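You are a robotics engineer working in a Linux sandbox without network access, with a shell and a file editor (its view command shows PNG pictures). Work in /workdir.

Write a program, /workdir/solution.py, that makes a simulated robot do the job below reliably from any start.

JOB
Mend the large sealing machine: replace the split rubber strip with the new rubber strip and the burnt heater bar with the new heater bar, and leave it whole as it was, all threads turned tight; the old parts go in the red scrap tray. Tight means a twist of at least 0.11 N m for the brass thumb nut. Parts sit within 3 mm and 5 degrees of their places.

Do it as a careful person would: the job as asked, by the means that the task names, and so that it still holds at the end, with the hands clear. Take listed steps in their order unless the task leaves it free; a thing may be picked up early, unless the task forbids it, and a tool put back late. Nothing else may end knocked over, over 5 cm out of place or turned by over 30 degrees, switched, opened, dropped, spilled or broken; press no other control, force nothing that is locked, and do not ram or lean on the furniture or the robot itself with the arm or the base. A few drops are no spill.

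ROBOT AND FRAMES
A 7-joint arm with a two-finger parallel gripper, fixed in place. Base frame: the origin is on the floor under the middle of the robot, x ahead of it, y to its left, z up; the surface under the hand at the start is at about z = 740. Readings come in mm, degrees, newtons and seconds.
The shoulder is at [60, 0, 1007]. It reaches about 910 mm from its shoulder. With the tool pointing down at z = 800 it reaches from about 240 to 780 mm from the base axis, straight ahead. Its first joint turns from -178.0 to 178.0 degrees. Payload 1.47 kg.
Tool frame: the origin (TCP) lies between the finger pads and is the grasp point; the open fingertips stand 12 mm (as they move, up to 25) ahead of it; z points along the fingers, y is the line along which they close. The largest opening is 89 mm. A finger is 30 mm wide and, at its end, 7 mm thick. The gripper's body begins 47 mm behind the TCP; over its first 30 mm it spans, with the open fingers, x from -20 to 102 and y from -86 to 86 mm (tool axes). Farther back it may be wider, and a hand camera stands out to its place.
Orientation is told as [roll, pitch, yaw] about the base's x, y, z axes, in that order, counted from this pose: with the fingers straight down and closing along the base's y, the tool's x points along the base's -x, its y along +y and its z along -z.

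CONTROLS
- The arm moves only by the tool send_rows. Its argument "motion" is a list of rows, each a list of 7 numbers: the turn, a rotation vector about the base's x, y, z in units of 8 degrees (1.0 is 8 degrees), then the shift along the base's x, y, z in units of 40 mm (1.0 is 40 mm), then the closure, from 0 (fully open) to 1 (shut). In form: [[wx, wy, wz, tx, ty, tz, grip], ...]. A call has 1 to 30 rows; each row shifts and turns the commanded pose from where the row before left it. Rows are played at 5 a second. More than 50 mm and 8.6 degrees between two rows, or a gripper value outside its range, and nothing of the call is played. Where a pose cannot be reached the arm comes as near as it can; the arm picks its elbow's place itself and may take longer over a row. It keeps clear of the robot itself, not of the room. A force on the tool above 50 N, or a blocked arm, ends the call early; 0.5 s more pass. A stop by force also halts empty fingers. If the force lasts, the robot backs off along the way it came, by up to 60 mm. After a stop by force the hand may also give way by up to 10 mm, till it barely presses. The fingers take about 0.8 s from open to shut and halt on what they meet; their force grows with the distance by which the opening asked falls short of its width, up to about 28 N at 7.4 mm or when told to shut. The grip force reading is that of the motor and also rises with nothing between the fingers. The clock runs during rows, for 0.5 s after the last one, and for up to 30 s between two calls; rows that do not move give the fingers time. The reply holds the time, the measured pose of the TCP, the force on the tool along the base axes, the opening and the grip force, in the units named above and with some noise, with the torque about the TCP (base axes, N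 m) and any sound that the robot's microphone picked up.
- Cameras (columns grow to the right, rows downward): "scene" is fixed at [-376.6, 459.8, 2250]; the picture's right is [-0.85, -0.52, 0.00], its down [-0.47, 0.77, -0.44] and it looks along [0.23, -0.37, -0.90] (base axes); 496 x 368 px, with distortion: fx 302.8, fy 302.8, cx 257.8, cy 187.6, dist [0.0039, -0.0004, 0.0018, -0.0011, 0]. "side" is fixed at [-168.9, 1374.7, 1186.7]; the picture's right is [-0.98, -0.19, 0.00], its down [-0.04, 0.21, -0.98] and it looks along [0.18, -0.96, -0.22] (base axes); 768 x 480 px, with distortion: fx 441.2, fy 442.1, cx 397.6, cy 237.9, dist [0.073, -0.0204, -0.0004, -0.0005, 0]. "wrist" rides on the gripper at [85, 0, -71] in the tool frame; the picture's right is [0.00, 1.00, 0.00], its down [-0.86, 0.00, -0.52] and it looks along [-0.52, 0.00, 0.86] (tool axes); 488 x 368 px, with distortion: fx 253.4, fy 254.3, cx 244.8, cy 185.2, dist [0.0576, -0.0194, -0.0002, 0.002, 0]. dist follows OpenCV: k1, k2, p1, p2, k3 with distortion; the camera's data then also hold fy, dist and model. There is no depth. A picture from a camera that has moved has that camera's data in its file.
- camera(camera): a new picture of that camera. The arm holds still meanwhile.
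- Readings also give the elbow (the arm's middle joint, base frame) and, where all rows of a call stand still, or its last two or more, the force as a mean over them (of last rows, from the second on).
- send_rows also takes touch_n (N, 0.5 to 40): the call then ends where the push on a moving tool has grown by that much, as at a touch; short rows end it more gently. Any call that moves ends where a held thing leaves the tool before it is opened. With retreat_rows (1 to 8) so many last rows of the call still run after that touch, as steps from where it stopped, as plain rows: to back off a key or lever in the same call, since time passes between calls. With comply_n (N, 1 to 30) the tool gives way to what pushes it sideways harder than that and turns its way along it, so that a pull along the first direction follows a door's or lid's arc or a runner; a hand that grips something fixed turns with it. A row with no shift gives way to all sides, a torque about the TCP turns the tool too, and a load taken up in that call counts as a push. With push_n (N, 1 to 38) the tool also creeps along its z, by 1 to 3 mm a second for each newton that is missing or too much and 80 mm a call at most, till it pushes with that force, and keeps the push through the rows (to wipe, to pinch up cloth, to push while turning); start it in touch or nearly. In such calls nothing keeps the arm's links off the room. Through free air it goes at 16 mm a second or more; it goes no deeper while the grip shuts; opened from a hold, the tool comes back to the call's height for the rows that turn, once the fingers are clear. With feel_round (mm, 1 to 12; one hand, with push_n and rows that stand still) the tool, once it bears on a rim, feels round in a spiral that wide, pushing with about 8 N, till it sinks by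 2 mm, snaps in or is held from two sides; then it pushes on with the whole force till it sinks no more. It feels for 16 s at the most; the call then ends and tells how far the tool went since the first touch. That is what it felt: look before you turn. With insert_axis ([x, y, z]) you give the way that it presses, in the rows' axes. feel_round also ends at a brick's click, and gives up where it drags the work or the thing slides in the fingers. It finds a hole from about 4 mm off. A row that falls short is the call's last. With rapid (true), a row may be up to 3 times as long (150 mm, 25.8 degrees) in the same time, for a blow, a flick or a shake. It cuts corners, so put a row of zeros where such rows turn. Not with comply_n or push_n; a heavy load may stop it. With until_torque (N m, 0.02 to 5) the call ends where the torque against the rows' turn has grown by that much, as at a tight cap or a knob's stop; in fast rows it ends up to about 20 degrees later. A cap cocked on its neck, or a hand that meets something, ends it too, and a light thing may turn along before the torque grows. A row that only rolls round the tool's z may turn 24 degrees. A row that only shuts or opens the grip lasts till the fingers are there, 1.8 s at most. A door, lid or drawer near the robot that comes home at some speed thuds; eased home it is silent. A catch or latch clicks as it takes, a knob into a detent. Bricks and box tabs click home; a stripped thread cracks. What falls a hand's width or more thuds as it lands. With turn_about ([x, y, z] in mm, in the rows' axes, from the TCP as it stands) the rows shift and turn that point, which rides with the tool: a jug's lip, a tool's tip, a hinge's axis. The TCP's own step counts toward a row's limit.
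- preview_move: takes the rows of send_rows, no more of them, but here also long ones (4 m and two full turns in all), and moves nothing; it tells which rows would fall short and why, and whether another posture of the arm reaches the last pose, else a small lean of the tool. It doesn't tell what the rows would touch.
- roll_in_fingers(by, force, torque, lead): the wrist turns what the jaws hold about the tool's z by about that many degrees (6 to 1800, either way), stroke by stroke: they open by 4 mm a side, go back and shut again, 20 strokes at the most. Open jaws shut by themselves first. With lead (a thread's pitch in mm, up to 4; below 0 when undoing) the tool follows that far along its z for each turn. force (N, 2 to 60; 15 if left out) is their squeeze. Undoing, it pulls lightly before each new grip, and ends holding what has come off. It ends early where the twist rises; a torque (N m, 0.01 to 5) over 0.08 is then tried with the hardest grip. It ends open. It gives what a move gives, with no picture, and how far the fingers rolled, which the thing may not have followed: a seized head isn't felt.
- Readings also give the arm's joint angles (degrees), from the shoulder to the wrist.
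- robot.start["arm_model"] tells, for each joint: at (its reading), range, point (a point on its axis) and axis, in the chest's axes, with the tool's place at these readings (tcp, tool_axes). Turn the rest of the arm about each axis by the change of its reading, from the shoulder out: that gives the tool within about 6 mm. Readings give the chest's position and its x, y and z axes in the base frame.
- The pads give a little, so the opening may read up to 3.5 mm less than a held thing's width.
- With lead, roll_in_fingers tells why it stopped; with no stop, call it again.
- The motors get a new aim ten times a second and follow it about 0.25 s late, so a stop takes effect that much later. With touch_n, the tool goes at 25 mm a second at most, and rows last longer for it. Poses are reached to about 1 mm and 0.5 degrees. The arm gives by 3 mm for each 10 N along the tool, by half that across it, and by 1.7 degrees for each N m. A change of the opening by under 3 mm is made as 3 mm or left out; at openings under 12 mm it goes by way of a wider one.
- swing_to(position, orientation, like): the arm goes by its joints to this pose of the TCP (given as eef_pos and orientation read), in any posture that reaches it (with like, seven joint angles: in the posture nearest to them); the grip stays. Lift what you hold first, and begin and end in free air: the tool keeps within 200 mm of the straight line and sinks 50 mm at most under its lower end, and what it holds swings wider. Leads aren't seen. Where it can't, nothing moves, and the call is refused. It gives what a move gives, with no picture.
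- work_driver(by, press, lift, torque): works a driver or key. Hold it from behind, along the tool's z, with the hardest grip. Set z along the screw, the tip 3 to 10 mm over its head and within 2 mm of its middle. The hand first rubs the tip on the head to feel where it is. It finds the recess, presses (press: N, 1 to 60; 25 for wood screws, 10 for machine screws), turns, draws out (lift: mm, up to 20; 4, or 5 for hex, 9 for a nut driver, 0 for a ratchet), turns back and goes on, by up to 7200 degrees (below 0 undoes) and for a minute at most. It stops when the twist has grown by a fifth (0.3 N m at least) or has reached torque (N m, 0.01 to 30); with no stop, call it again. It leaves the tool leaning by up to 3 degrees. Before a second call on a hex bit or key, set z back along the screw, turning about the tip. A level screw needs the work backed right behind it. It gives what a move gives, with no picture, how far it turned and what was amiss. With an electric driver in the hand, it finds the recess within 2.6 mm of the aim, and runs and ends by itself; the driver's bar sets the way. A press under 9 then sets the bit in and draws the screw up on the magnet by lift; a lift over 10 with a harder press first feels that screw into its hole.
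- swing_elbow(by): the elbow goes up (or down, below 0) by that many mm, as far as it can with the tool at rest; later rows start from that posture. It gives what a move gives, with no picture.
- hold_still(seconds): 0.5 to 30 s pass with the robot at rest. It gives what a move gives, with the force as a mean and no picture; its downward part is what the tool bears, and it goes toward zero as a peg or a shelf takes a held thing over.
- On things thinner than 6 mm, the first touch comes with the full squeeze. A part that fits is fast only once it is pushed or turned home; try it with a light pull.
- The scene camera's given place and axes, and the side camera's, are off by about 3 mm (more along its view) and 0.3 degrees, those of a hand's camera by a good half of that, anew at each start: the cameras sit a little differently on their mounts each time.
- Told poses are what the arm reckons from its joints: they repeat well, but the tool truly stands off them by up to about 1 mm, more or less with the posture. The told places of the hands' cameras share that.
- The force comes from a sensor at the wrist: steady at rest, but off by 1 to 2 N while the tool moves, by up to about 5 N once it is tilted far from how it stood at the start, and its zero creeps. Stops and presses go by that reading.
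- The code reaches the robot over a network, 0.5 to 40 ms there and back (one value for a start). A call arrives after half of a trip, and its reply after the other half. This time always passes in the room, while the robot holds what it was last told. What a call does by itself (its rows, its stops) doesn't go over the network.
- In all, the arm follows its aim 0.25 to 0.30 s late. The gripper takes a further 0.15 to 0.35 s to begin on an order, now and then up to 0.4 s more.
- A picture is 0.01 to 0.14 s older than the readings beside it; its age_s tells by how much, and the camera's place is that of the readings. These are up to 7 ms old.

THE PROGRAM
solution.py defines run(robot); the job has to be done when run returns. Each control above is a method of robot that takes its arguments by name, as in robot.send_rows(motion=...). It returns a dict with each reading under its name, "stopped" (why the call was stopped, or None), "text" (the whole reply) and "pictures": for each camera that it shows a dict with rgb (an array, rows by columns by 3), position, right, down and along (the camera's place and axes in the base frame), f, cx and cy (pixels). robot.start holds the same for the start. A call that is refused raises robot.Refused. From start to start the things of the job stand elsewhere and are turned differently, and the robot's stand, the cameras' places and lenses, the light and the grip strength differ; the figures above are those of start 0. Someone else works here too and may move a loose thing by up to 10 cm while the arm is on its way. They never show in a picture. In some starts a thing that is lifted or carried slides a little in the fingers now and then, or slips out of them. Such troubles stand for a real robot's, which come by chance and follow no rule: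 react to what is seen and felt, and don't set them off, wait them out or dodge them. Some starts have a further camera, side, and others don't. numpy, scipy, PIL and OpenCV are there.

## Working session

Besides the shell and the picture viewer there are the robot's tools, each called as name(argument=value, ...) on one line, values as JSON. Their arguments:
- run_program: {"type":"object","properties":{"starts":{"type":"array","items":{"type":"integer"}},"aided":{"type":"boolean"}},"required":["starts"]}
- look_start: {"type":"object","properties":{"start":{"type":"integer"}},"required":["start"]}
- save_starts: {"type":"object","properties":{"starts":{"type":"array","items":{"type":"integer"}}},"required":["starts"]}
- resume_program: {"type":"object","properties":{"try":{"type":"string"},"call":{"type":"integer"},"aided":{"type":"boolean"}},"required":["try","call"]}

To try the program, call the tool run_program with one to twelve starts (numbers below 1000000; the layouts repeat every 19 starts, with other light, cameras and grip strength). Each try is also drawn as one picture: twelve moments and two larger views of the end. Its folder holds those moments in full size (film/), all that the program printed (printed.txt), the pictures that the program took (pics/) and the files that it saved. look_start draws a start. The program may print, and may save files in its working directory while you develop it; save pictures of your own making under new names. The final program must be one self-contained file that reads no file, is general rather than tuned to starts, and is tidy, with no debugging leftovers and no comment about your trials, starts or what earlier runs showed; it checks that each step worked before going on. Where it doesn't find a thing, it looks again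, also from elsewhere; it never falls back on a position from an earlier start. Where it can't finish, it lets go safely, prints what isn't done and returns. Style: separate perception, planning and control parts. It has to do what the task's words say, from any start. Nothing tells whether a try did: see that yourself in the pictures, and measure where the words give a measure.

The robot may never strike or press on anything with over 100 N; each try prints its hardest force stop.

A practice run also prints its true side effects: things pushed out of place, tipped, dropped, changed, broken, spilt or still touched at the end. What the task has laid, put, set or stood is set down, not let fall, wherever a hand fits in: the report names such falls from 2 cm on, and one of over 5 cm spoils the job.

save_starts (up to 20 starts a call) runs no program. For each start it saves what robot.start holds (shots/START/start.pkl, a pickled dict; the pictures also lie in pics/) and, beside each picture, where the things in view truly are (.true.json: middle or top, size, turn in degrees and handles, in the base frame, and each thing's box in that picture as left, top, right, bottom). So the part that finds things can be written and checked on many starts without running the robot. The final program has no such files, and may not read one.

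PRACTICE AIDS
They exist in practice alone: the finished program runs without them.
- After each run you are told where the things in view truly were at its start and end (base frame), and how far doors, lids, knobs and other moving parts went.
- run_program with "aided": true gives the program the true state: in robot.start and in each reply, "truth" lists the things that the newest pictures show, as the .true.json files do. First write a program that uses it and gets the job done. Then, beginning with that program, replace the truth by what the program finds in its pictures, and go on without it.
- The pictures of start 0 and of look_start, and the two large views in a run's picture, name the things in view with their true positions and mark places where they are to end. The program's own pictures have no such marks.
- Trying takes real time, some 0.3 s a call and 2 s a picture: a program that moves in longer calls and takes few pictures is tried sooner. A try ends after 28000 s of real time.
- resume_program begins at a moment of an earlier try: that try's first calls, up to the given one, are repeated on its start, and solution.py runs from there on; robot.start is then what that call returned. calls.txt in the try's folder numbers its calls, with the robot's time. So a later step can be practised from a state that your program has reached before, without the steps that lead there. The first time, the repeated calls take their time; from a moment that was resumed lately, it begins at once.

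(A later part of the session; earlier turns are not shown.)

```bash
cd /workdir; sed -n 1,400p src/f_job.py
```

```text
# ---------------------------------------------------------------- the job

NEAR_ROUND = survey_poses(470, (75, 50, 25, 0, -20))
FAR_ROUND = survey_poses(560, (-70, -45, -15, 12, 38, 62, 90, 105))
BENCH_CENTRE, BENCH_RADIUS = np.array([430.0, 180.0, TABLE]), 600.0
GROOVE = Pose.flat((0, GROOVE_V, GROOVE_FLOOR), 0)
RECESS = Pose.flat((0, 0, RECESS_FLOOR), 0)
PARKING_U, PARKING_V = 124.0, 42.0
NUT_RISE, NUT_OPENING, TOPPLED = 38.3, 29.0, 25.0
FAINT, CLEAR = 0.2, 0.37
SNUG, TIGHT, VERY_TIGHT = 0.04, 0.13, 0.27
STRIP_SLOTS, BAR_SLOTS = (-27, -19), (1, 14, 28, -14, -28)


class Bench:
    """Keeps track of the things on the bench and takes the hand safely among them."""

    def __init__(self, arm):
        self.arm, self.rng = arm, np.random.default_rng(0)
        self.machine, self.tray = Thing("machine", (MACHINE,)), Thing("scrap tray", (TRAY,))
        self.new_strip, self.old_strip = Thing("new strip", NEW_STRIP), Thing("split strip", OLD_STRIP)
        self.new_bar, self.old_bar = Thing("new heater bar", NEW_BAR), Thing("burnt heater bar", OLD_BAR)
        self.nuts = {end: Thing("thumb nut", (NUT,)) for end in ENDS}

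    def parts_besides(self, thing):
        """The other parts that lie at known places."""
        parts = (self.new_strip, self.old_strip, self.new_bar, self.old_bar, *self.nuts.values())
        return [part for part in parts if part.pose and not part.lost and part not in (thing, self.arm.load)]

    def solids(self, thing):
        """All that is known to stand on the table besides that thing, as boxes."""
        boxes = [(part.pose, part.shape.size) for part in self.parts_besides(thing)]
        for owner, pieces in ((self.machine, MACHINE_BOXES), (self.tray, TRAY_BOXES)):
            boxes += [(owner.pose.moved(u, v), size) for u, v, *size in pieces]
        return boxes

    def decoys(self, thing):
        """The corners of all that could be taken for a long thing, or for its edges."""
        solids = [(part.pose, part.shape.size) for part in self.parts_besides(thing)]
        solids += [(self.machine.pose.moved(u, v, DECK), (length, width, top - DECK))
                   for u, v, length, width, top in RING_BOXES + SEAT_BOXES]
        return [pose.place(box(size)) for pose, size in solids]

    def travel(self, goal):
        arm = self.arm
        if arm.load:
            height, step = CARRY_LEVEL + arm.held.origin[2], 25.0
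        else:
            height, step = CARRY_LEVEL + FINGERTIP, ROW_SHIFT
        arm.follow(route(arm.tool, goal, height, self.turning_spot(goal.origin)), step)

    def turning_spot(self, goal):
        """A point on the way with room round it for the hand and its load."""
        machine, tray = self.machine.pose, self.tray.pose
        if machine is None:
            return goal
        for point in (goal, self.arm.tool.origin):
            if over_machine(machine, point, far_edge=HINGE_V) or (tray and over_tray(tray, point)):
                return point
        spots = [machine.point(0, HINGE_V / 2)] + ([tray.origin] if tray else [])
        return min(spots, key=lambda spot: span(spot, goal) + span(spot, self.arm.tool.origin))

    def look_from(self, tool):
        self.travel(tool)
        return self.arm.look()

    def look_past_load(self):
        view, arm = self.arm.look(), self.arm
        if arm.load:
            view.hide(arm.held.carried(view.tool).place(box(arm.load.shape.size, margin=3)))
        return view

    def look_for(self, thing):
        """A view with the decoys masked."""
        view = self.look_past_load()
        if thing.shape is not NUT:
            for corners in self.decoys(thing):
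                view.hide(corners)
        return view

    def surveys(self, look):
        """Yields views of the whole bench: those of a near round, then those of a far round as well."""
        views = []
        for pose in NEAR_ROUND:
            self.travel(pose)
            views.append(look())
        yield views
        self.travel(FAR_ROUND[0])
        for pose in (*FAR_ROUND, NEAR_ROUND[0]):
            with suppress(self.arm.robot.Refused):
                self.arm.swing(pose)
                views.append(look())
        yield views

    def discover(self):
        """Finds the machine, calibrates the camera on it, and finds the tray and the spares."""
        arm = self.arm
        arm.move(arm.tool.at_height(max(arm.z, NEAR_ROUND[0].origin[2])))
        arm.swing(NEAR_ROUND[0])
        for views in self.surveys(arm.look):
            if self.machine.pose is None:
                self.find_machine(views)
            if self.machine.pose is not None:
                missing = [thing for thing in (self.tray, self.new_strip, self.new_bar)
                           if thing.pose is None and not self.spot(thing, views, BENCH_CENTRE, BENCH_RADIUS)]
                if not missing:
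                    return
        raise Trouble(f"the {(missing[0] if self.machine.pose else self.machine).name} was not found")

    def find_machine(self, views):
        for score, guess in search(MACHINE, views, TABLE, BENCH_CENTRE, BENCH_RADIUS)[:2]:
            if score < 0.04:
                break
            close = [self.look_from(viewpoint(guess.point(0, 60, 240), guess.yaw))]
            guess = fit(WHOLE_MACHINE, close, guess, RESTING).pose
            for end in ENDS:
                spot = guess.point(end * STUD_U, 0, 110)
                yaws = sorted(square_yaws(guess, spot)[:3])
                close += [self.look_from(hand(spot, yaw)) for yaw in yaws[::-end]]
            result = calibrate(close, guess)
            if result.good:
                self.machine.expect(result.pose)
                self.old_strip.expect(GROOVE.carried(result.pose))
                self.old_bar.expect(RECESS.carried(result.pose))
                for end, nut in self.nuts.items():
                    nut.expect(result.pose.moved(end * STUD_U, 0, DECK))
                return
            self.arm.mount[:] = 0

    def spot(self, thing, views, centre, radius):
        """Searches the views for a thing that lies flat on the table, or for a nut there or on the machine."""
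        others, machine = self.parts_besides(thing), self.machine.pose

        def allowed(on_deck, pose):
            return (over_machine(machine, pose.origin) == on_deck
                    and all(span(pose.origin, other.pose.origin) > 10 for other in others))

        if thing.shape is not NUT:
            return thing.spot(views, TABLE, centre, radius, partial(allowed, False))
        guesses = [guess for on_deck, level in ((True, machine.origin[2] + DECK), (False, TABLE))
                   for guess in search(NUT, views, level, centre, radius, partial(allowed, on_deck))]
        return any(self.trace_nut(thing, pose) for _, pose in sorted(guesses, key=lambda guess: -guess[0])[:3])

    def trace_nut(self, nut, guess):
        """Looks from all round how a nut lies at about that place, and tells whether it is there."""
        self.arm.move(self.arm.tool.at_height(max(self.arm.z, CARRY_LEVEL + FINGERTIP)))
        self.arm.open(60)
        views = [self.look_from(tool) for tool in nut_views(guess.origin, self.arm.tool)]
        decoys = [part.pose.place(box(part.shape.size, margin=1)) for part in self.parts_besides(nut)
                  if part.shape is NUT or part.shape.tab_paint]
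        pose = NutTracer(views, guess, decoys).find(self.rng)
        if pose is None:
            return False
        if pose.tilt > TOPPLED or not over_machine(self.machine.pose, pose.origin):
            nut.expect(pose, rough=True)
        else:
            nut.expect(Pose.flat(pose.point(0, 0, HEAD_MIDDLE) - UP * HEAD_MIDDLE, 0))
        return True

    def find(self, thing):
        """Looks for a thing round where it last was, from two sides, then all over the bench."""
        if thing.loose and thing.shape.paint:
            return self.trace(thing)
        centre = at(thing.pose.origin, TABLE)
        for side in (1, 1, -1):
            self.travel(overview(centre, 220, side))
            if self.spot(thing, [self.look_for(thing)], centre, 200):
                return
            self.arm.play([REST] * 8)
        for views in self.surveys(partial(self.look_for, thing)):
            if self.spot(thing, views, BENCH_CENTRE, BENCH_RADIUS):
                return
        raise Trouble(f"the {thing.name} was not found")

    def trace(self, thing):
        """Finds a long thing that has gone astray: from afar, where it was lost or elsewhere, and then from near."""
        def look(guess, height, reach, rounds):
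            views = [self.look_from(tool) for tool in side_views(guess, height, self.arm.tool)]
            tracer = Tracer(thing.shape, views, self.solids(thing), self.decoys(thing))
            return tracer.find(guess, reach, rounds, self.rng)

        last = Pose.flat(thing.pose.origin, thing.pose.yaw)
        for place in (last, last.moved(yaw=90), self.machine.pose.moved(v=HINGE_V), self.tray.pose):
            score, pose = look(place, 300, 180, 8)
            for _ in range(2):
                if score < FAINT:
                    break
                rough = Pose.flat(pose.origin, pose.yaw)
                score, pose = look(rough, 180, 65, 2)
                if score > CLEAR and span(pose.origin, rough.origin) < 25 and abs(wrap(pose.yaw - rough.yaw, 180)) < 10:
                    thing.expect(pose, rough=True)
                    return
        raise Trouble(f"the {thing.name} was not found")

    def stays(self, thing, tool):
        """Looks whether a thing is about where it was thought to be, and finds it if it is not."""
        self.travel(tool)
        shift = thing.follow(self.look_for(thing))
        if shift == np.inf:
            self.find(thing)
        return shift < MOVED

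    def confirm(self, thing, viewpoints):
        """Looks at a thing from the poses that viewpoints gives for it until it is seen at rest from all."""
        if thing.lost:
            self.find(thing)
        for _ in range(4):
            if thing.rough or all(self.stays(thing, tool) for tool in viewpoints()):
                return
        raise Trouble(f"the {thing.name} was not seen at rest")

    def in_tray(self, thing):
        """Looks whether an old part lies in the tray, and finds it if it is not where it was left."""
        tray = self.tray
        self.confirm(tray, lambda: side_views(tray.pose, 220, self.arm.tool)[:1])
        if thing.lost or not lies_in(tray.pose, thing) or not hides_tray(thing, self.arm.look()):
            self.find(thing)
        return lies_in(tray.pose, thing)

    def machine_here(self, view):
        """The machine's pose as this view shows it, which takes in the arm's own errors here."""
        for part in self.parts_besides(None):
            if part.shape is NUT:
                view.hide(part.pose.place(box(NUT_SIZE)))
        result = fit(MACHINE, [view], self.machine.pose, UNMOVED, reach=5.0)
        if result.good and result.pose.gap(self.machine.pose, MACHINE_LENGTH) < STIRRED:
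            return result.pose
        self.refind_machine()
        raise Trouble("the machine was not where it had been")

    def refind_machine(self):
        old = self.machine.pose
        self.travel(overview(old.point(0, HINGE_V), 260))
        view = self.look_past_load()
        for _, guess in search(MACHINE, [view], old.origin[2], old.origin, 150)[:1]:
            views = [view]
            for end in ENDS:
                spot = guess.point(end * STUD_U, 0, 110)
                self.travel(hand(spot, square_yaws(guess, spot)[0]))
                views.append(self.look_past_load())
            result = fit(MACHINE, views, guess, SHIMMED)
            if result.good:
                self.machine.expect(result.pose)


class Job:
    """The steps of the repair. Each can be begun again after a trouble, from wherever that left things."""

    def __init__(self, robot):
        self.arm = Arm(robot)
        self.bench = Bench(self.arm)
        self.deck_error = 0.0
        self.free_twists = []

    def steps(self):
        bench = self.bench
        return [("find the machine, the spares and the tray", bench.discover),
                ("scrap the split strip", lambda: self.scrap(bench.old_strip, self.pry_out_strip, STRIP_SLOTS)),
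                ("put in the new strip", self.fit_strip),
                ("press the new strip home", self.press_strip),
                ("undo the first nut", lambda: self.undo_nut(1)),
                ("undo the second nut", lambda: self.undo_nut(-1)),
                ("scrap the burnt bar", lambda: self.scrap(bench.old_bar, self.lift_out_bar, BAR_SLOTS)),
                ("put in the new bar", self.fit_bar),
                ("bed the new bar in its recess", self.bed_bar),
                ("put back the first nut", lambda: self.start_nut(1)),
                ("tighten the first nut", lambda: self.tighten_nut(1)),
                ("put back the second nut", lambda: self.start_nut(-1)),
                ("tighten the second nut", lambda: self.tighten_nut(-1)),
                ("see that the split strip is in the tray", lambda: self.check_scrap(bench.old_strip)),
                ("see that the burnt bar is in the tray", lambda: self.check_scrap(bench.old_bar))]

    def persist(self, step, tries=12):
        for left in reversed(range(tries)):
            try:
                return step()
            except Trouble as trouble:
                print(f"Trouble: {trouble}.")
                if not left:
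                    raise

    def withdraw(self):
        """Sets down whatever is held and takes the hand clear."""
        arm = self.arm
        if arm.load:
            arm.lower(TABLE + FINGERTIP, step=3.0)
        arm.open(arm.state["width"] + 8)
        aloft = at(SHOULDER + 420 * unit(azimuth(arm.tool.origin)), TABLE + 260)
        self.bench.travel(viewpoint(aloft, yaw_of(arm.tool)))

    # handling

    def reach_down(self, grip, deeper=0.0):
        """Lowers the fingers round a thing, that much deeper if they can, and tells whether their way was free."""
        arm = self.arm
        slack = 3.5 + arm.opening / 2 * abs(grip.axes[2, 1])
        self.bench.travel(grip.at_height(max(grip.origin[2] + 12, CARRY_LEVEL + FINGERTIP - 10)))
        if not (arm.lower(grip.origin[2] + 10, force=4.0, step=3.0) or arm.lower(grip.origin[2] - deeper)):
            return True
        free = arm.z < grip.origin[2] + slack
        arm.move(arm.tool.raised(0.8 if free else 12))
        return free

    def push_clear(self, thing):
        """Pushes a thing that is hemmed in to where the fingers have room; tells whether there was a way."""
        arm = self.arm
        push = best_push(thing, self.bench.solids(thing) + thing.snags)
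        if push is None:
            return False
        start, end, opening = push
        arm.open(opening)
        if self.reach_down(start):
            arm.follow([end.at_height(arm.z)], step=5, touch_n=6.0)
            thing.pose = thing.pose.shifted(at(arm.tool.origin - start.origin, 0))
        arm.move(arm.tool.raised(25))
        thing.lost = True
        return True

    def pick(self, thing, **wishes):
        """Takes up a long thing that lies loose."""
        arm, bench = self.arm, self.bench

        def plan():
            choice = best_grip(thing, bench.solids(thing) + thing.snags, **wishes)
            if choice is None:
                raise Trouble(f"the {thing.name} is out of reach")
            return choice

        arm.open(26)
        bench.confirm(thing, lambda: grip_views(thing, plan()[0]))
        grip, opening = plan()
        thing.loose, thing.views = True, []
        if room(grip, opening, bench.solids(thing) + thing.snags) < -0.5 and self.push_clear(thing):
            raise Trouble(f"the {thing.name} was hemmed in")
        arm.open(opening)
        if not self.reach_down(grip, deeper=3.0 * thing.rough):
            thing.lost = thing.rough
            thing.snags += snags_beside(grip, opening)
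            raise Trouble(f"the fingers met something beside the {thing.name}")
        arm.close(thing)
        arm.take(thing, squared(thing, arm.tool))
        arm.move(arm.tool.raised(12), step=6)

    def set_down(self, goal, force=2.0):
        """Lowers the load from over the hand's goal until it rests, and lets go unless it rests too high."""
        arm = self.arm
        over = arm.tool
        arm.lower(goal.origin[2] - 4, force)
        if arm.z > goal.origin[2] + 7:
            arm.move(over)
            return False
        thing, level = arm.load, arm.held.carried(goal).origin[2]
        arm.open(thing.shape.size[1] + 7)
        thing.expect(Pose.flat(at(thing.pose.origin, level), thing.pose.yaw), thing.shape)
        arm.move(arm.tool.raised(20))
        return True

    def lay_on_tray(self, place, force):
        """Sets the load down at a place that is given in the tray's frame; tells whether that worked."""
        arm, bench = self.arm, self.bench

        def goal():
            return hand_for(easier_way(place(bench.tray.pose, bench.machine.pose), arm.held, arm.tool), arm.held)

        bench.confirm(bench.tray, lambda: [goal().at_height(CARRY_LEVEL + arm.held.origin[2])])
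        bench.travel(goal().raised(22))
        return self.set_down(goal(), force)

    def fetch(self, spare):
        """Takes up a spare upright and by its middle; one that lies awkwardly is first laid across the tray."""
        arm, bench = self.arm, self.bench
        for _ in range(8):
            if arm.load and not self.lay_on_tray(staging_place, 3.0):
                raise Trouble(f"the {spare.name} came down on something")
            arm.open(40)
            bench.confirm(spare, lambda: end_views(spare, arm.tool))
            if spare.shape.foot and not spare.rough:
                self.tip_over(spare)
                continue
            self.pick(spare)
            if not spare.shape.foot and not spare.rough and abs(arm.held.origin[0]) < 5:
                return
        raise Trouble(f"the {spare.name} could not be taken upright")

    def reach_into_machine(self, seat, thing, opening):
        """Puts the open fingers round the middle of a part in its seat, their tips just over the deck."""
        arm, bench = self.arm, self.bench
        arm.open(opening)
        thing.expect(seat.carried(bench.machine.pose))
        side = min(ENDS, key=lambda side: wrist_turn(hand_on(thing.pose, side, 0, 0)))
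        view = bench.look_from(hand_on(thing.pose, side, 60, 85))
        thing.expect(seat.carried(bench.machine_here(view)))
        grip = hand_on(thing.pose, side, 0, DECK - seat.origin[2] + FINGERTIP)
        bench.travel(grip.raised(14))
        self.touch_deck(grip)
        return grip

    def touch_deck(self, grip):
```

```bash
cd /workdir; sed -n 400,790p src/f_job.py
```

```text
    def touch_deck(self, grip):
        arm = self.arm
        arm.settle(grip.raised(5), np.zeros((1, 3)), 0.8)
        if not arm.lower(grip.origin[2] - 3) or arm.z > grip.origin[2] + 3:
            raise Trouble("the fingers did not come down on the deck")

    def sight(self, seat):
        """Tells the hand's pose that puts the load in its seat, from a view of the machine's end."""
        arm, bench = self.arm, self.bench
        target = easier_way(seat.carried(bench.machine.pose), arm.held, arm.tool)
        seat = target.within(bench.machine.pose)
        bench.travel(hand_for(target, arm.held).moved(u=40).at_height(CARRY_LEVEL + arm.held.origin[2]))
        return hand_for(seat.carried(bench.machine_here(bench.look_past_load())), arm.held)

    def touch_beside(self, home, rim, force):
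        """Touches the load down beside its seat, where it rests rim higher, and corrects the home's height by that."""
        arm = self.arm
        arm.move(home.moved(v=5).at_height(arm.z), step=20)
        if not arm.lower(home.origin[2] + rim + 5, step=2.5):
            arm.lower(home.origin[2] + rim - 4, force, step=0.7)
        if abs(arm.z - rim - home.origin[2]) > 3.7:
            raise Trouble(f"the {arm.load.name} does not sit square in the fingers")
        return home.at_height(arm.z - rim)

    def feel_into(self, seat, rim, sink, force):
        """Tries the load on its seat and round about, until it sinks that far below the seat's rim."""
        arm = self.arm
        marks = arm.held.place(np.array([[STUD_U, 0, 0], [-STUD_U, 0, 0]]))
        for attempt, offset in enumerate(dither(0.6, 12)):
            if attempt % 6 == 0:
                home = self.touch_beside(self.sight(seat), rim, force)
            arm.move(arm.tool.at_height(home.origin[2] + rim + 5), step=4)
            arm.settle(home.moved(*offset).raised(rim + 3), marks, 0.4)
            arm.lower(home.origin[2] + rim - sink - 2, force, step=0.7)
            if arm.z < home.origin[2] + rim - sink:
                return home
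        raise Trouble(f"the {arm.load.name} did not go into its place")

    def touch_top(self, seat, height, u):
        """Comes down on a part with the shut fingertips and tells how much too high it lies there."""
        arm, bench = self.arm, self.bench
        top = seat.carried(bench.machine.pose).moved(u, 0, height + self.deck_error)
        side = min(ENDS, key=lambda side: abs(yaw_of(hand_on(top, side, 0, 0)) - yaw_of(arm.tool)))
        touch = hand_on(top, side, 0, tip_length(0))
        arm.move(arm.tool.at_height(max(arm.z, touch.origin[2] + 12)))
        arm.open(0)
        bench.travel(touch.raised(8))
        arm.lower(touch.origin[2] - 3)
        return arm.z - touch.origin[2]

    def scrap(self, thing, take_out, slots):
        arm, bench = self.arm, self.bench
        if not thing.loose:
            take_out()
        elif arm.load is not thing:
            bench.find(thing)
            if lies_in(bench.tray.pose, thing):
                grip, solids = best_grip(thing, bench.solids(thing)), bench.solids(thing) + thing.snags
                slot = scrap_place(bench.tray.pose, bench.machine.pose, slots[0])
                if abs(slot.local(ends_of(thing))[:, 1]).max() < 9 or not grip or room(*grip, solids) < 1:
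                    return
            self.pick(thing)
        self.lay_in_slot(slots)

    def lay_in_slot(self, slots):
        if not any(self.lay_on_tray(partial(scrap_place, aside=slot), 4.0) for slot in slots):
            raise Trouble(f"the {self.arm.load.name} came down on something")

    def check_scrap(self, thing):
        """Puts an old part back if it no longer lies in the tray."""
        if self.arm.load is not thing:
            if self.bench.in_tray(thing):
                return
            self.pick(thing)
        self.lay_in_slot(BAR_SLOTS)

    # the strip

    def pry_out_strip(self):
        """Levers the strip out of its groove over a corner of the fingertips."""
        arm, strip = self.arm, self.bench.old_strip
        grip = self.reach_into_machine(GROOVE, strip, 24)
        self.deck_error = arm.z - grip.origin[2]
        arm.close(strip)
        arm.sounds = ""
        fulcrum = grip.axes @ (-15.0, 0.0, FINGERTIP)
        for _ in range(8):
            arm.play([(grip.axes[:, 1] * 2, STILL)], turn_about=fulcrum.tolist())
            if "pop" in arm.sounds:
                break
        arm.open(24)
        self.touch_deck(grip)
        arm.move(arm.tool.raised(1))
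        arm.close(strip)
        held = squared(strip, arm.tool)
        if arm.feel(12, 3.0, step=2.0):
            raise Trouble("the split strip is still fast in its groove")
        arm.take(strip, held)

    def tip_over(self, spare):
        """Gives a spare a quarter turn towards upright, across the tray's rims where the lower finger has room."""
        arm, bench, tray = self.arm, self.bench, self.bench.tray
        arm.open(26)
        bench.confirm(tray, lambda: [overview(tray.pose.origin, 150)])
        place = staging_place(tray.pose, bench.machine.pose)
        back = -tray_frame(tray.pose, bench.machine.pose)[0].axes[:, 0]
        foot, depth = spare.shape.foot, spare.shape.size[2] - 2.7
        sides = ENDS if foot == 2 else (foot * np.sign(back @ place.axes[:, 1]),)
        solids, wishes = bench.solids(spare) + spare.snags, {"offsets": (0,), "depth": depth, "sides": sides}
        choice = best_grip(spare, solids, **wishes)
        if not choice or room(*choice, solids) < 1:
            self.pick(spare)
            return
        self.pick(spare, **wishes)
        if spare.rough:
            return
        bench.travel(hand_on(place, 1, 0, 55))
        arm.move(tipping_hand(place, back, arm.held, spare.shape.size[2]), step=15)
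        arm.lower(arm.z - 18, force=1.5, step=1.0)
        arm.open(spare.shape.size[1] + 5)
        arm.move(arm.tool.shifted(18 * back), step=2)
        arm.move(arm.tool.raised(50))
        arm.move(hand_on(place, 1, 0, 70))
        spare.expect(place.shifted(3 * back))

    def fit_strip(self):
        arm = self.arm
        self.fetch(self.bench.new_strip)
        home = self.feel_into(GROOVE, DECK - GROOVE_FLOOR, 1.3, 2.0)
        arm.lower(home.origin[2] - 3, step=1.0)
        if not arm.press(32, until="snap"):
            arm.move(home.raised(9), step=4)
            raise Trouble("the new strip did not snap into its groove")
        arm.open(24)

    def press_strip(self):
        errors = []
        for u in (80, -80):
            error = self.touch_top(GROOVE, STRIP_SIZE[2], u)
            before = self.arm.z
            self.arm.press(10 if error < 1.2 else 25)
            errors.append(error + self.arm.z - before)
        if max(map(abs, errors)) > 1.8:
            raise Trouble("the new strip does not lie home")

    # the bar

    def lift_out_bar(self):
        arm, bar = self.arm, self.bench.old_bar
        self.reach_into_machine(RECESS, bar, 22)
        arm.move(arm.tool.raised(2))
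        arm.close(bar)
        grip = arm.tool
        arm.take(bar, squared(bar, grip))
        if arm.feel(22, 10.0, step=2.0):
            arm.lower(grip.origin[2])
            arm.open(22)
            bar.loose = False
            raise Trouble("the burnt bar jammed on its studs")

    def fit_bar(self):
        arm = self.arm
        self.fetch(self.bench.new_bar)
        home = self.feel_into(RECESS, STUD_TOP - RECESS_FLOOR, 5.0, 1.2)
        arm.lower(home.origin[2] - 2, force=4.0, step=1.0)
        arm.open(22)

    def bed_bar(self):
        """Rubs the bar's ends in turn until it has dropped off the rim of its recess."""
        errors = []
        for u in (85, -85) * 4:
            errors.append(self.touch_top(RECESS, BAR_SIZE[2], u))
            if len(errors) > 1 and max(map(abs, errors[-2:])) < 1.1:
                return
            if max(errors[-2:]) >= 1.1:
                self.arm.rub(2.2, 2.5)
        raise Trouble("the new bar does not lie home")

    # the nuts

    def look_at_stud(self, end):
        """The stud's foot on the deck's level, as seen from over it."""
        bench = self.bench
        spot = bench.machine.pose.point(end * STUD_U, 0, 90)
        bench.travel(hand(spot, square_yaws(bench.machine.pose, spot)[0]))
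        return bench.machine_here(bench.look_past_load()).moved(end * STUD_U, 0, DECK)

    def grip_nut(self, nut, yaw):
        """Takes a fresh grip on a nut that is on its stud, and tells the torque reading from before it."""
        arm, grip = self.arm, hand(nut.pose.point(0, 0, NUT_RISE), yaw)
        arm.open(NUT_OPENING)
        if span(arm.tool.origin, grip.origin) > 3 or arm.z > grip.origin[2] + 7:
            if not self.reach_down(grip):
                raise Trouble("the fingers came down on the nut")
        else:
            arm.spin(yaw - yaw_of(arm.tool))
        if np.linalg.norm(arm.tool.origin - grip.origin) > 0.6:
            arm.move(grip)
        self.free_twists.append(arm.twist)
        arm.close(nut)

    def undo_nut(self, end):
        arm, bench, nut = self.arm, self.bench, self.bench.nuts[end]
        if not nut.loose:
            arm.open(NUT_OPENING)
            stud = self.look_at_stud(end)
            first, last = screwing_yaws(stud, stud.origin, 1)
            for _ in range(20):
                nut.expect(stud)
                self.grip_nut(nut, first)
                arm.spin(last - first, rise=NUT_PITCH * (last - first) / 360)
                if not arm.feel(5, 3.0):
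                    break
            else:
                raise Trouble("the nut does not come off")
            arm.take(nut, Pose(UP * (NUT_RISE - 4.4), DOWNWARD))
        else:
            self.recover_nut(end)
            self.pick_nut(nut, yaw_of(arm.tool))
        self.park_nut(end)

    def recover_nut(self, end):
        """Finds a nut that has gone astray and, step by step, gets it to stand upright on the machine."""
        arm, nut = self.arm, self.bench.nuts[end]
        for _ in range(8):
            if arm.load and nut.rough:
                self.right_nut(nut)
            elif arm.load:
                self.park_nut(end)
            self.bench.find(nut)
            if not nut.rough:
                return
            self.pick_stray_nut(nut)
        raise Trouble("the nut could not be stood up")

    def pick_stray_nut(self, nut):
        arm, bench = self.arm, self.bench
        choice = best_nut_grip(nut.pose, bench.machine.pose, bench.solids(nut) + nut.snags)
        if choice is None:
            raise Trouble("the nut is out of reach")
        grip, opening, held = choice
        arm.open(opening)
        bench.travel(grip.at_height(max(CARRY_LEVEL + FINGERTIP, grip.origin[2] + 18)))
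        if not arm.lower(grip.origin[2] + 18, force=4.0, step=3.0):
            arm.settle(grip.raised(18), np.zeros((1, 3)), 0.6)
        if arm.lower(grip.origin[2]):
            arm.move(arm.tool.raised(0.5))
        if arm.z - FINGERTIP > nut.pose.place(NUT_RIMS)[:, 2].max() - NUT_BITE + 1:
            nut.snags += snags_beside(grip, opening)
            raise Trouble("the fingers met something beside the nut")
        arm.close(nut, slack=11.5)
        arm.take(nut, held.shifted(UP * (arm.z - grip.origin[2])))
        if arm.feel(20, 6.0, step=2.0):
            arm.open(opening)
            nut.lost = True
            raise Trouble("the fingers took hold of more than the nut")

    def right_nut(self, nut):
        arm = self.arm
        upright, goal = righting_hands(self.bench.machine.pose, arm.held)
        self.bench.travel(upright)
        arm.move(goal.raised(20), step=15)
        arm.settle(goal.raised(5), arm.held.origin[None], 0.8)
        arm.lower(goal.origin[2] - 4, force=1.5, step=1.0)
        arm.open(arm.state["width"] + NUT_PLAY)
        nut.lost = True
        arm.move(arm.tool.raised(30), step=6)
        arm.move(upright)

    def park_nut(self, end):
        arm = self.arm
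        spot = self.bench.machine.pose.point(end * PARKING_U, PARKING_V, DECK)
        goal = hand(spot + UP * arm.held.origin[2], yaw_of(arm.tool))
        self.carry_nut(goal)
        if not self.set_down(goal):
            raise Trouble("the nut came down on something")

    def carry_nut(self, goal):
        """Takes the nut over a place, just clear of the studs."""
        arm = self.arm
        height = self.bench.machine.pose.origin[2] + STUD_TOP + arm.held.origin[2] + 4
        if arm.z < height - 1 and arm.feel(height - arm.z, 5.0, step=2.0):
            raise Trouble("the nut caught on something")
        arm.follow([goal.at_height(height)], step=8)

    def pick_nut(self, nut, yaw):
        """Takes up a loose nut; two grips at right angles tell just where it is in the fingers."""
        arm, bench, rise = self.arm, self.bench, NUT_RISE - 2
        yaw = min(square_yaws(bench.machine.pose, nut.pose.origin), key=lambda square: abs(square - yaw))
        before = yaw - 90 * np.sign(yaw - mid_yaw(nut.pose.origin))
        arm.open(27)
        bench.confirm(nut, lambda: [hand(nut.pose.point(0, 0, rise + 30), before)] * 2)
        if nut.rough:
            raise Trouble("the nut has fallen")
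        arm.open(27)
        if not self.reach_down(hand(nut.pose.point(0, 0, rise), before)):
            raise Trouble("the fingers came down on the nut")
        arm.close(nut)
        tool = arm.tool
        centre = nut.pose.origin - tool.axes[:, 1] * tool.local(nut.pose.origin)[1]
        arm.open(27)
        grip = hand(centre + UP * rise, yaw)
        arm.follow([tool.raised(4), grip.raised(4), grip])
        arm.close(nut)
        arm.take(nut, Pose(arm.tool.local(centre) * (1, 0, 1), DOWNWARD))

    def start_nut(self, end):
        """Feels the nut onto its stud and turns it until the thread holds it."""
        arm, nut = self.arm, self.bench.nuts[end]
        if arm.load or nut.lost or nut.rough:
            self.recover_nut(end)
        stud = self.look_at_stud(end)
        first, last = screwing_yaws(stud, stud.origin, -1)
        self.pick_nut(nut, first)
        top = stud.origin + UP * (STUD_TOP - DECK)
        for offset in dither(0.5, 10):
            goal = hand(top + offset - hand(STILL, first).place(arm.held.origin), first)
            self.carry_nut(goal)
            arm.settle(goal.raised(2), arm.held.origin[None], 0.3)
            arm.lower(goal.origin[2] - 10, force=1.5, step=0.6)
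            if arm.z < goal.origin[2] - 4:
                break
        else:
            raise Trouble("the nut did not go over its stud")
        for _ in range(3):
            arm.play([(STILL, -1.2 * UP), REST])
            arm.spin(last - first, rise=NUT_PITCH * (last - first) / 360)
            if arm.feel(4, 2.5, step=0.7):
                arm.open(NUT_OPENING)
                nut.expect(stud)
                return
            arm.spin(first - last)
            arm.lower(goal.origin[2] - 10, force=1.5, step=0.6)
        raise Trouble("the nut did not take on its thread")

    def tighten_nut(self, end):
        """Runs the nut down and turns it on in small steps until the measured twist is well over the one asked."""
        arm, nut = self.arm, self.bench.nuts[end]
        stud, twists = nut.pose, []
        first = mid_yaw(stud.origin) + STROKE / 2
        for _ in range(16):
            nut.expect(stud)
            self.grip_nut(nut, first)
            while (angle := first - STROKE - yaw_of(arm.tool)) < -10:
                if not twists and not arm.spin(angle, rise=NUT_PITCH * angle / 360, until_torque=0.06):
                    break
                arm.spin(-8)
                twists.append(arm.twist - np.median(self.free_twists[-6:]))
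                if len(twists) >= 3 and np.median(twists[-5:]) < SNUG:
                    twists = []
                elif twist := final_twist(twists):
                    arm.open(NUT_OPENING)
                    if abs(self.touch_top(RECESS, NUT_TOP - RECESS_FLOOR, end * STUD_U)) > 1.8:
                        raise Trouble("the nut is not down on the bar")
                    print(f"A nut is tight, at {twist:.2f} N m.")
                    return
        raise Trouble("the nut does not get tight")


def final_twist(twists):
    """The twist that shows a nut to be tight, or None. The readings chatter once the pads slip on the knurl,
    so it is a median; and a nut goes on tightening under slipping pads, so it is not taken early."""
    for count, window, least in ((5, 5, VERY_TIGHT), (16, 10, TIGHT)):
        if len(twists) >= count and np.median(twists[-window:]) > least:
            return np.median(twists[-window:])
    return None


def run(robot):
    job = Job(robot)
    steps = job.steps()
    try:
        while steps:
            job.persist(steps[0][1])
            steps.pop(0)
    except (Trouble, robot.Refused) as reason:
        print(f"Gave up, as {reason}. Not done: {'; '.join(name for name, _ in steps)}.")
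    try:
        job.persist(job.withdraw, tries=3)
    except (Trouble, robot.Refused) as reason:
        print(f"The hand is not clear, as {reason}.")
```

```bash
cd /workdir; sed -i '/self.report = /d' src/c_perception.py; rm -rf src/__pycache__; cp -r src dev/src_053; cat dev/hook.py; cat dev/nutexp.py; cat dev/nl.sh; ls runs | tail -30; python -m pyflakes --version
```

```text
# ================= DEV HOOK (not part of the final program)
import pickle as _pk, os as _os, traceback as _tb, builtins as _b
_L=open('log.txt','w'); _T={}; _cnt=[0]; _nv=[0]; _dep=[0]
def _log(*a): _b.print(*a,file=_L); _L.flush()
def print(*a): _b.print(*a); _log('PRINT',*a)
def _f(v,n=1): return ' '.join(f'{x:.{n}f}' for x in np.ravel(v))
def _upd(r):
    n={}
    for t in r.get('truth',[]):
        if 'yaw' in t: n.setdefault(t['name'],[]).append(t)
    _T.update(n)
_NAMES={'new strip':'new rubber strip','split strip':'split rubber strip','new heater bar':'new heater bar','burnt heater bar':'burnt heater bar','thumb nut':'brass thumb nut','scrap tray':'red scrap tray','machine':'large vacuum sealer'}
def _true(thing,p):
    ts=_T.get(_NAMES[thing.name],[])
    if not ts: return ''
    t=min(ts,key=lambda t:span(t['centre'],p)); return f"TRUE {_f(t['centre'],0)} y{t['yaw']:g} t{t['tilt']} {_f(t['foot_top_z'],0)}"
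class _R:
    def __init__(s,r): s.r=r; s.start=r.start; s.Refused=r.Refused; _upd(r.start); s.arm=None
    def _show(s,l,tag):
        _cnt[0]+=1; _upd(l)
        ex={k:v for k,v in l.items() if k not in('clock','eef_pos','orientation','wrist_force','ft_torque','width','grip_force','joint angles','stopped','text','pictures','elbow','chest position','chest axes','truth','arm_model',"joints allow a turn about the tool's z of",'mean force') and not k.startswith('stopped')}
        a=s.arm; tr=_true(a.load,l['eef_pos']) if a and a.load else ''
        _log(' '*_dep[0]+f". #{_cnt[0]} {tag} t{l['clock']:.0f} p {_f(l['eef_pos'])} o {_f(l['orientation'])} F {_f(l['wrist_force'])} T {_f(l['ft_torque'],2)} w {l['width']} q7 {l['joint angles'][6]:.0f}",(l['stopped'] or '')[:45],ex or '',tr)
        return l
    def send_rows(s,motion,**k):
        m=np.array(motion); return s._show(s.r.send_rows(motion=motion,**k),f"{len(m)}r d[{_f(m[:,3:6].sum(0)*40)}]"+''.join(f' {a[:5]}' for a in k))
    def swing_to(s,**k): return s._show(s.r.swing_to(**k),'swing')
    def camera(s,**k):
        r=s.r.camera(**k); _cnt[0]+=1; _upd(r); return r
def _wrap(cls,name,post=None):
    f=getattr(cls,name)
    def g(self,*a,**k):
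        _log(' '*_dep[0]+'>',name,*[x.name if isinstance(x,Thing) else x for x in a if isinstance(x,(Thing,int,float))]); _dep[0]+=1
        try: r=f(self,*a,**k)
        finally: _dep[0]-=1
        if post: _log(' '*_dep[0]+'<',name,post(self,r,*a))
        return r
    setattr(cls,name,g)
for _n in [n for n in vars(Job) if not n.startswith('_') and n not in('steps','persist','grip_nut','reach_down','touch_deck','touch_top')]: _wrap(Job,_n)
_wrap(Job,'touch_top',lambda s,r,*a:f'{r:.2f}')
for _n in('discover','find','refind_machine'): _wrap(Bench,_n)
_wrap(Tracer,'find',lambda s,r,*a:f'{r[0]:.2f} {_f(r[1].point(0,0,6.5))} y{r[1].yaw:.1f} p{np.degrees(r[1].axes[2,0]):.1f}'); _wrap(Bench,'trace',lambda s,r,*a:_ps(a[0]))
_wrap(Bench,'find_machine',lambda s,r,*a:f"mount {_f(s.arm.mount,2)} {_f(s.machine.pose.origin) if s.machine.pose else None}")
_wrap(Bench,'machine_here',lambda s,r,*a:f"local {_f(r.within(s.machine.pose).origin,2)} {r.within(s.machine.pose).yaw:.2f}")
_ps=lambda s:f"{s.name} {_f(s.pose.origin)} y{s.pose.yaw:.1f} p{-np.degrees(s.pose.axes[2,0]):.1f} foot {s.shape.foot} {_true(s,s.pose.origin)}" if s.pose else 'none'
_wrap(Thing,'spot',lambda s,r,*a:f"{r} "+_ps(s)); _wrap(Thing,'follow',lambda s,r,*a:f"{r:.1f} "+_ps(s))
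_wrap(NutTracer,'find',lambda s,r,*a:f"{_f(getattr(s,'report',0),2)} "+(f"mid {_f(r.point(0,0,9))} tilt {r.tilt:.0f} head {heading(r.axes[:,1])-90:.0f}" if r else 'none')+' '+_true(Thing('thumb nut',(NUT,)),s.centre))
_fit=fit
def fit(shape,views,guess,doubt,*a,**k):
    r=_fit(shape,views,guess,doubt,*a,**k); x=''
    _log(' '*_dep[0]+f"  fit v{views[-1].n} n{len(views)} foot{shape.foot} {r.along:.2f} {r.across:.2f} m{r.misfit:.2f} z{r.pose.origin[2]:.1f}",x); return r
_look=Arm.look
def _lk(self):
    v=_look(self); _nv[0]+=1; v.n=_nv[0]; _os.makedirs('v',exist_ok=True)
    cv2.imwrite(f'v/{v.n:03d}.png',v.picture['rgb'][:,:,::-1])
    _pk.dump(dict(cam={k:x for k,x in v.picture.items() if k!='rgb'},pos=v.tool.origin,R=v.tool.axes,width=self.state['width'],mount=self.mount.copy(),truth=dict(_T),call=_cnt[0]),open(f'v/{v.n:03d}.pkl','wb')); _log(' '*_dep[0]+f'  view {v.n}'); return v
Arm.look=_lk
_ai=Arm.__init__
def _init(self,robot): _ai(self,robot); robot.arm=self
Arm.__init__=_init
_run=run
def run(robot):
    try: _run(_R(robot))
    except Exception: _log(_tb.format_exc()); raise
# snapshots and resuming
import json as _js
def _things(b): return [b.machine,b.tray,b.new_strip,b.old_strip,b.new_bar,b.old_bar,b.nuts[1],b.nuts[-1]]
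def _pp(p): return None if p is None else (p.origin,p.axes)
def _up(p): return None if p is None else Pose(*p)
def _snap(job,k):
    a,b=job.arm,job.bench; T=_things(b)
    d=dict(job={n:x for n,x in vars(job).items() if n not in('arm','bench')},call=_cnt[0],opening=a.opening,mount=a.mount.copy(),load=T.index(a.load) if a.load else None,held=_pp(a.held),truth=dict(_T),
      things=[{**{n:x for n,x in vars(t).items() if n not in("shapes","shape","pose","views","snags")},'pose':_pp(t.pose),'shape':[i for i,s in enumerate(t.shapes) if s is t.shape]} for t in T])
    _pk.dump(d,open(f'state{k}.pkl','wb')); _log(f'STEP {k} at call {_cnt[0]}')
def _restore(job,run,k):
    d=_pk.load(open(f'/workdir/runs/{run}/state{k}.pkl','rb')); a,b=job.arm,job.bench; T=_things(b)
    vars(job).update(d['job']); _cnt[0]=d['call']; a.opening=d['opening']; a.mount[:]=d['mount']; a.load=None if d['load'] is None else T[d['load']]; a.held=_up(d['held']); _T.update(d['truth'])
    for t,x in zip(T,d['things']):
        x.pop('propped',0); vars(t).update(x); t.pose=_up(x['pose']); t.shape=t.shapes[x['shape'][0]] if x['shape'] else None
_CFG=dict(resume=None,stop=99,exp=None)
_steps=Job.steps
def _st(self):
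    S=_steps(self); k0=0
    if _CFG['resume']: _restore(self,*_CFG['resume']); k0=_CFG['resume'][1]
    if _CFG['exp']: return [('experiment',lambda:_CFG['exp'](self))]
    seen=set()
    def mk(k,f):
        def g():
            if k not in seen: seen.add(k); _snap(self,k)
            return f()
        return g
    return [(n,mk(k,f)) for k,(n,f) in enumerate(S) if k0<=k<_CFG['stop']]
Job.steps=_st
# drops nuts on purpose (development only)
import random as _rd
def _nutexp(job):
    arm,b=job.arm,job.bench; R=_rd.Random(_CFG.get('seed',1)); m=b.machine.pose
    try:
      for i in range(_CFG.get('n',4)):
        end=R.choice(ENDS); nut=b.nuts[end]
        job.look_at_stud(end)
        job.pick_nut(nut,mid_yaw(nut.pose.origin)+R.uniform(-90,90))
        u,v=R.uniform(118,132),R.uniform(8,50); pitch=R.choice(_CFG.get('pitches',(35,45,60))); yaw=mid_yaw(nut.pose.origin)+R.uniform(-100,100)
        if R.random()<_CFG.get('table',0): u,v=R.uniform(175,190),R.uniform(30,100)
        p=m.point(end*u,v,DECK+20+9); arm.move(arm.tool.raised(30))
        up=hand(p+UP*40,yaw); b.travel(up); g=up.moved(pitch=pitch); g=g.shifted(p-arm.held.carried(g).point(0,0,9))
        arm.move(g,step=15); arm.open(30); nut.lost=True; arm.move(arm.tool.raised(30)); arm.move(up)
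        _log('DROP',i,end,f'{u:.0f} {v:.0f} pitch {pitch} yaw {yaw:.0f}',_true(nut,p))
        job.persist(lambda:job.undo_nut(end),tries=_CFG.get('tries',2))
        b.look_from(hand(nut.pose.point(0,0,80),yaw_of(arm.tool)))
        _log('DONE',i,_f(nut.pose.origin),_true(nut,nut.pose.origin))
      if _CFG.get('survey'):
        for views in b.surveys(arm.look): pass
        for end in ENDS:
            V=[b.look_from(t) for t in nut_views(m.point(end*STUD_U),arm.tool)]
            _log('PRINT after survey',_f(fit(MACHINE,V,m,(3,3,3,0,0,.5),reach=6.).pose.within(m).origin))
    except Trouble as t: _log('PRINT FAILED',t)
_CFG['exp']=_nutexp
_pl=Arm.play
def _capped(self,*a,**k):
    if _cnt[0]>_CFG.get('cap',1500): raise RuntimeError('cap')
    return _pl(self,*a,**k)
Arm.play=_capped
#!/bin/bash
r=${1:-$(ls /workdir/runs | tail -1)}; echo $r
grep -n "DROP\|DONE\|PRINT\|< find \|> right_nut\|> pick_stray\|Error\|Traceback" /workdir/runs/$r/log.txt | sed 's/  */ /g' | cut -c1-170
043_start141
043_start143
043_start147
044_start143
045_start152
045_start153
045_start154
045_start155
045_start156
045_start157
045_start158
046_start159
046_start160
046_start161
046_start162
046_start163
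046_start164
046_start165
046_start166
046_start167
046_start168
046_start169
046_start170
047_start118
048_start118
049_start118
050_start118
051_start118
052_start118
053_start118
python3.13: No module named pyflakes
```

```bash
cd /workdir; dev/nl.sh 053_start118 | grep -v "> " | head -60; grep -n "< machine_here" runs/053_start118/log.txt | sed 's/  */ /g'; head -c 1500 runs/053_start118/calls.txt; ls runs/053_start118
```

```text
053_start118
39:DROP 0 -1 129 48 pitch 60 yaw -66 TRUE 459 412 774 y-171 t58 757 791
61: < find 1.20 1.41 47.66 94.99 none TRUE 459 412 774 y-171 t58 757 791
77: < find 0.59 0.68 0.87 0.92 mid 458.9 412.9 774.4 tilt 59 head -64 TRUE 459 412 774 y-171 t58 757 791
117: < find 0.62 0.63 0.84 0.98 mid 557.3 158.3 774.4 tilt 60 head 83 TRUE 557 158 774 y-21 t58 757 791
154: < find 0.53 0.58 0.68 2.55 mid 558.9 158.2 773.8 tilt 2 head -190 TRUE 558 158 773 y-30 t0 764 783
192:DONE 0 453.2 410.6 764.5 TRUE 453 410 773 y-30 t0 764 783
231:DROP 1 1 131 13 pitch 65 yaw -83 TRUE 411 155 774 y70 t72 760 789
253: < find 0.62 0.70 0.95 1.06 mid 411.6 155.6 774.4 tilt 72 head -85 TRUE 411 155 774 y70 t72 760 789
290: < find 0.55 0.63 0.66 2.60 mid 557.6 156.2 774.2 tilt 5 head -155 TRUE 557 156 773 y-104 t0 764 783
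327:DONE 1 441.3 162.4 764.0 TRUE 441 161 773 y-103 t0 764 783
366:DROP 2 1 118 17 pitch 65 yaw -221 TRUE 415 170 774 y-135 t58 759 789
389: < find 0.54 0.59 0.87 0.90 mid 414.8 170.9 773.3 tilt 58 head -221 TRUE 415 170 774 y-135 t58 759 789
428: < find 0.50 0.59 0.62 2.91 mid 559.8 156.2 774.0 tilt 3 head -215 TRUE 559 155 773 y161 t0 764 783
465:DONE 2 440.9 162.2 764.0 TRUE 441 161 773 y161 t0 764 783
504:DROP 3 -1 188 45 pitch 65 yaw -208 TRUE 452 476 754 y-114 t90 739 768
527: < find 0.60 0.63 0.65 0.87 mid 450.9 476.9 754.4 tilt 90 head -201 TRUE 452 476 754 y-114 t90 739 768
568: < find 0.59 0.64 0.98 0.99 mid 559.4 156.0 774.3 tilt 59 head 80 TRUE 559 155 774 y-143 t58 757 791
605: < find 0.56 0.61 0.63 2.56 mid 557.8 157.4 774.2 tilt 4 head -171 TRUE 557 157 773 y-120 t0 764 783
643:DONE 3 453.1 410.7 764.5 TRUE 453 409 773 y-120 t0 764 783
681:DROP 4 1 120 15 pitch 65 yaw -65 TRUE 411 164 774 y-161 t58 758 789
703: < find 0.53 0.66 0.75 24.21 mid 409.5 164.7 772.7 tilt 57 head -78 TRUE 411 164 774 y-161 t58 758 789
740: < find 0.59 0.61 0.79 0.96 mid 557.0 158.2 771.0 tilt 60 head 88 TRUE 558 158 774 y4 t58 758 789
777: < find 0.51 0.59 0.64 2.96 mid 559.1 155.4 770.8 tilt 3 head -229 TRUE 560 155 773 y7 t0 764 783
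814:DONE 4 439.9 161.4 764.0 TRUE 441 161 773 y7 t0 764 783
852:DROP 5 1 132 16 pitch 65 yaw -197 TRUE 414 155 774 y0 t58 758 789
874: < find 0.57 0.64 0.81 1.55 mid 413.2 156.2 772.0 tilt 56 head -195 TRUE 414 155 774 y0 t58 758 789
911: < find 0.50 0.62 0.65 2.99 mid 557.7 154.7 770.6 tilt 2 head -204 TRUE 558 154 773 y-85 t0 764 783
948:DONE 5 439.7 163.3 764.0 TRUE 440 162 773 y-85 t0 764 783
986:DROP 6 1 122 22 pitch 60 yaw -138 TRUE 405 156 777 y16 t134 760 794
1008: < find 0.66 0.72 0.73 0.89 mid 404.2 156.4 775.6 tilt 134 head -119 TRUE 405 156 777 y16 t134 760 794
1045: < find 0.74 0.74 0.83 0.91 mid 553.9 164.7 774.5 tilt 142 head 50 TRUE 555 164 777 y-103 t142 762 793
1083: < find 0.64 0.84 1.07 1.54 mid 557.4 157.2 771.9 tilt 86 head -268 TRUE 558 157 775 y2 t90 761 789
1120: < find 0.60 0.61 0.93 0.93 mid 558.5 156.4 770.7 tilt 58 head 88 TRUE 559 156 774 y44 t58 757 791
1159: < find 0.50 0.56 0.64 2.90 mid 558.9 156.0 770.6 tilt 2 head -256 TRUE 560 155 773 y60 t0 764 783
1196:DONE 6 440.4 164.6 764.0 TRUE 441 164 773 y60 t0 764 783
7: < machine_here local 0.21 0.07 -0.00 -0.03
199: < machine_here local -0.00 -0.32 -0.00 -0.06
334: < machine_here local -0.00 -0.37 -0.00 -0.04
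473: < machine_here local -0.58 -0.76 -0.00 -0.06
650: < machine_here local -0.00 -0.04 -0.00 -0.03
821: < machine_here local -0.02 0.19 -0.00 -0.01
955: < machine_here local -0.00 -0.15 0.00 -0.01
1 1.2 s send_rows
2 3.2 s swing_to
3 4.2 s send_rows
4 5.2 s send_rows
5 5.2 s camera
6 8.0 s send_rows
7 8.9 s send_rows
8 9.0 s camera
9 11.8 s send_rows
10 12.7 s send_rows
11 12.8 s camera
12 15.6 s send_rows
13 16.5 s send_rows
14 16.5 s camera
15 19.1 s send_rows
16 20.1 s send_rows
17 20.1 s camera
18 28.7 s send_rows
19 29.6 s send_rows
20 29.7 s camera
21 32.3 s send_rows
22 33.3 s send_rows
23 33.3 s camera
24 38.1 s send_rows
25 39.1 s send_rows
26 39.1 s camera
27 43.9 s send_rows
28 44.9 s send_rows
29 44.9 s camera
30 50.9 s send_rows
31 51.8 s send_rows
32 51.9 s camera
33 56.6 s send_rows
34 57.6 s send_rows
35 57.6 s camera
36 62.4 s send_rows
37 63.4 s send_rows
38 63.4 s camera
39 73.2 s send_rows
40 78.7 s send_rows
41 79.7 s send_rows
42 79.7 s camera
43 81.7 s send_rows
44 82.7 s send_rows
45 84.1 s send_rows
46 85.6 s send_rows
47 86.4 s send_rows
48 87.1 s send_rows
49 89.0 s send_rows
50 90.0 s send_rows
51 91.1 s send_rows
52 92.0 s send_rows
53 93.6 s send_rows
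54 95.5 s send_rows
55 102.1 s send_rows
56 103.0 s send_rows
57 104.0 s send_rows
58 104.0 s camera
59 105.2 s send_rows
60 109.2 s send_rows
61 110.4 s send_rows
62 111.4 s send_rows
63 112.7 s send_rows
64 118.5 s send_rows
65 119.4 s send_rows
66 119.4 s camera
67 126.2 s send_rows
68 129.7 s send_rows
69 130.7 s send_rows
70 130.7 s camera
71 132.3 s send_rows
72 138.9 s send_rows
73 142.2 s send_rows
74 143.2 s send_rows
75 143.2 s camera
76 145.2 s send_rows
77 146.2 s send_rows
78 146calls.txt
film
film.png
log.txt
pics
printed.txt
solution.py
v
```

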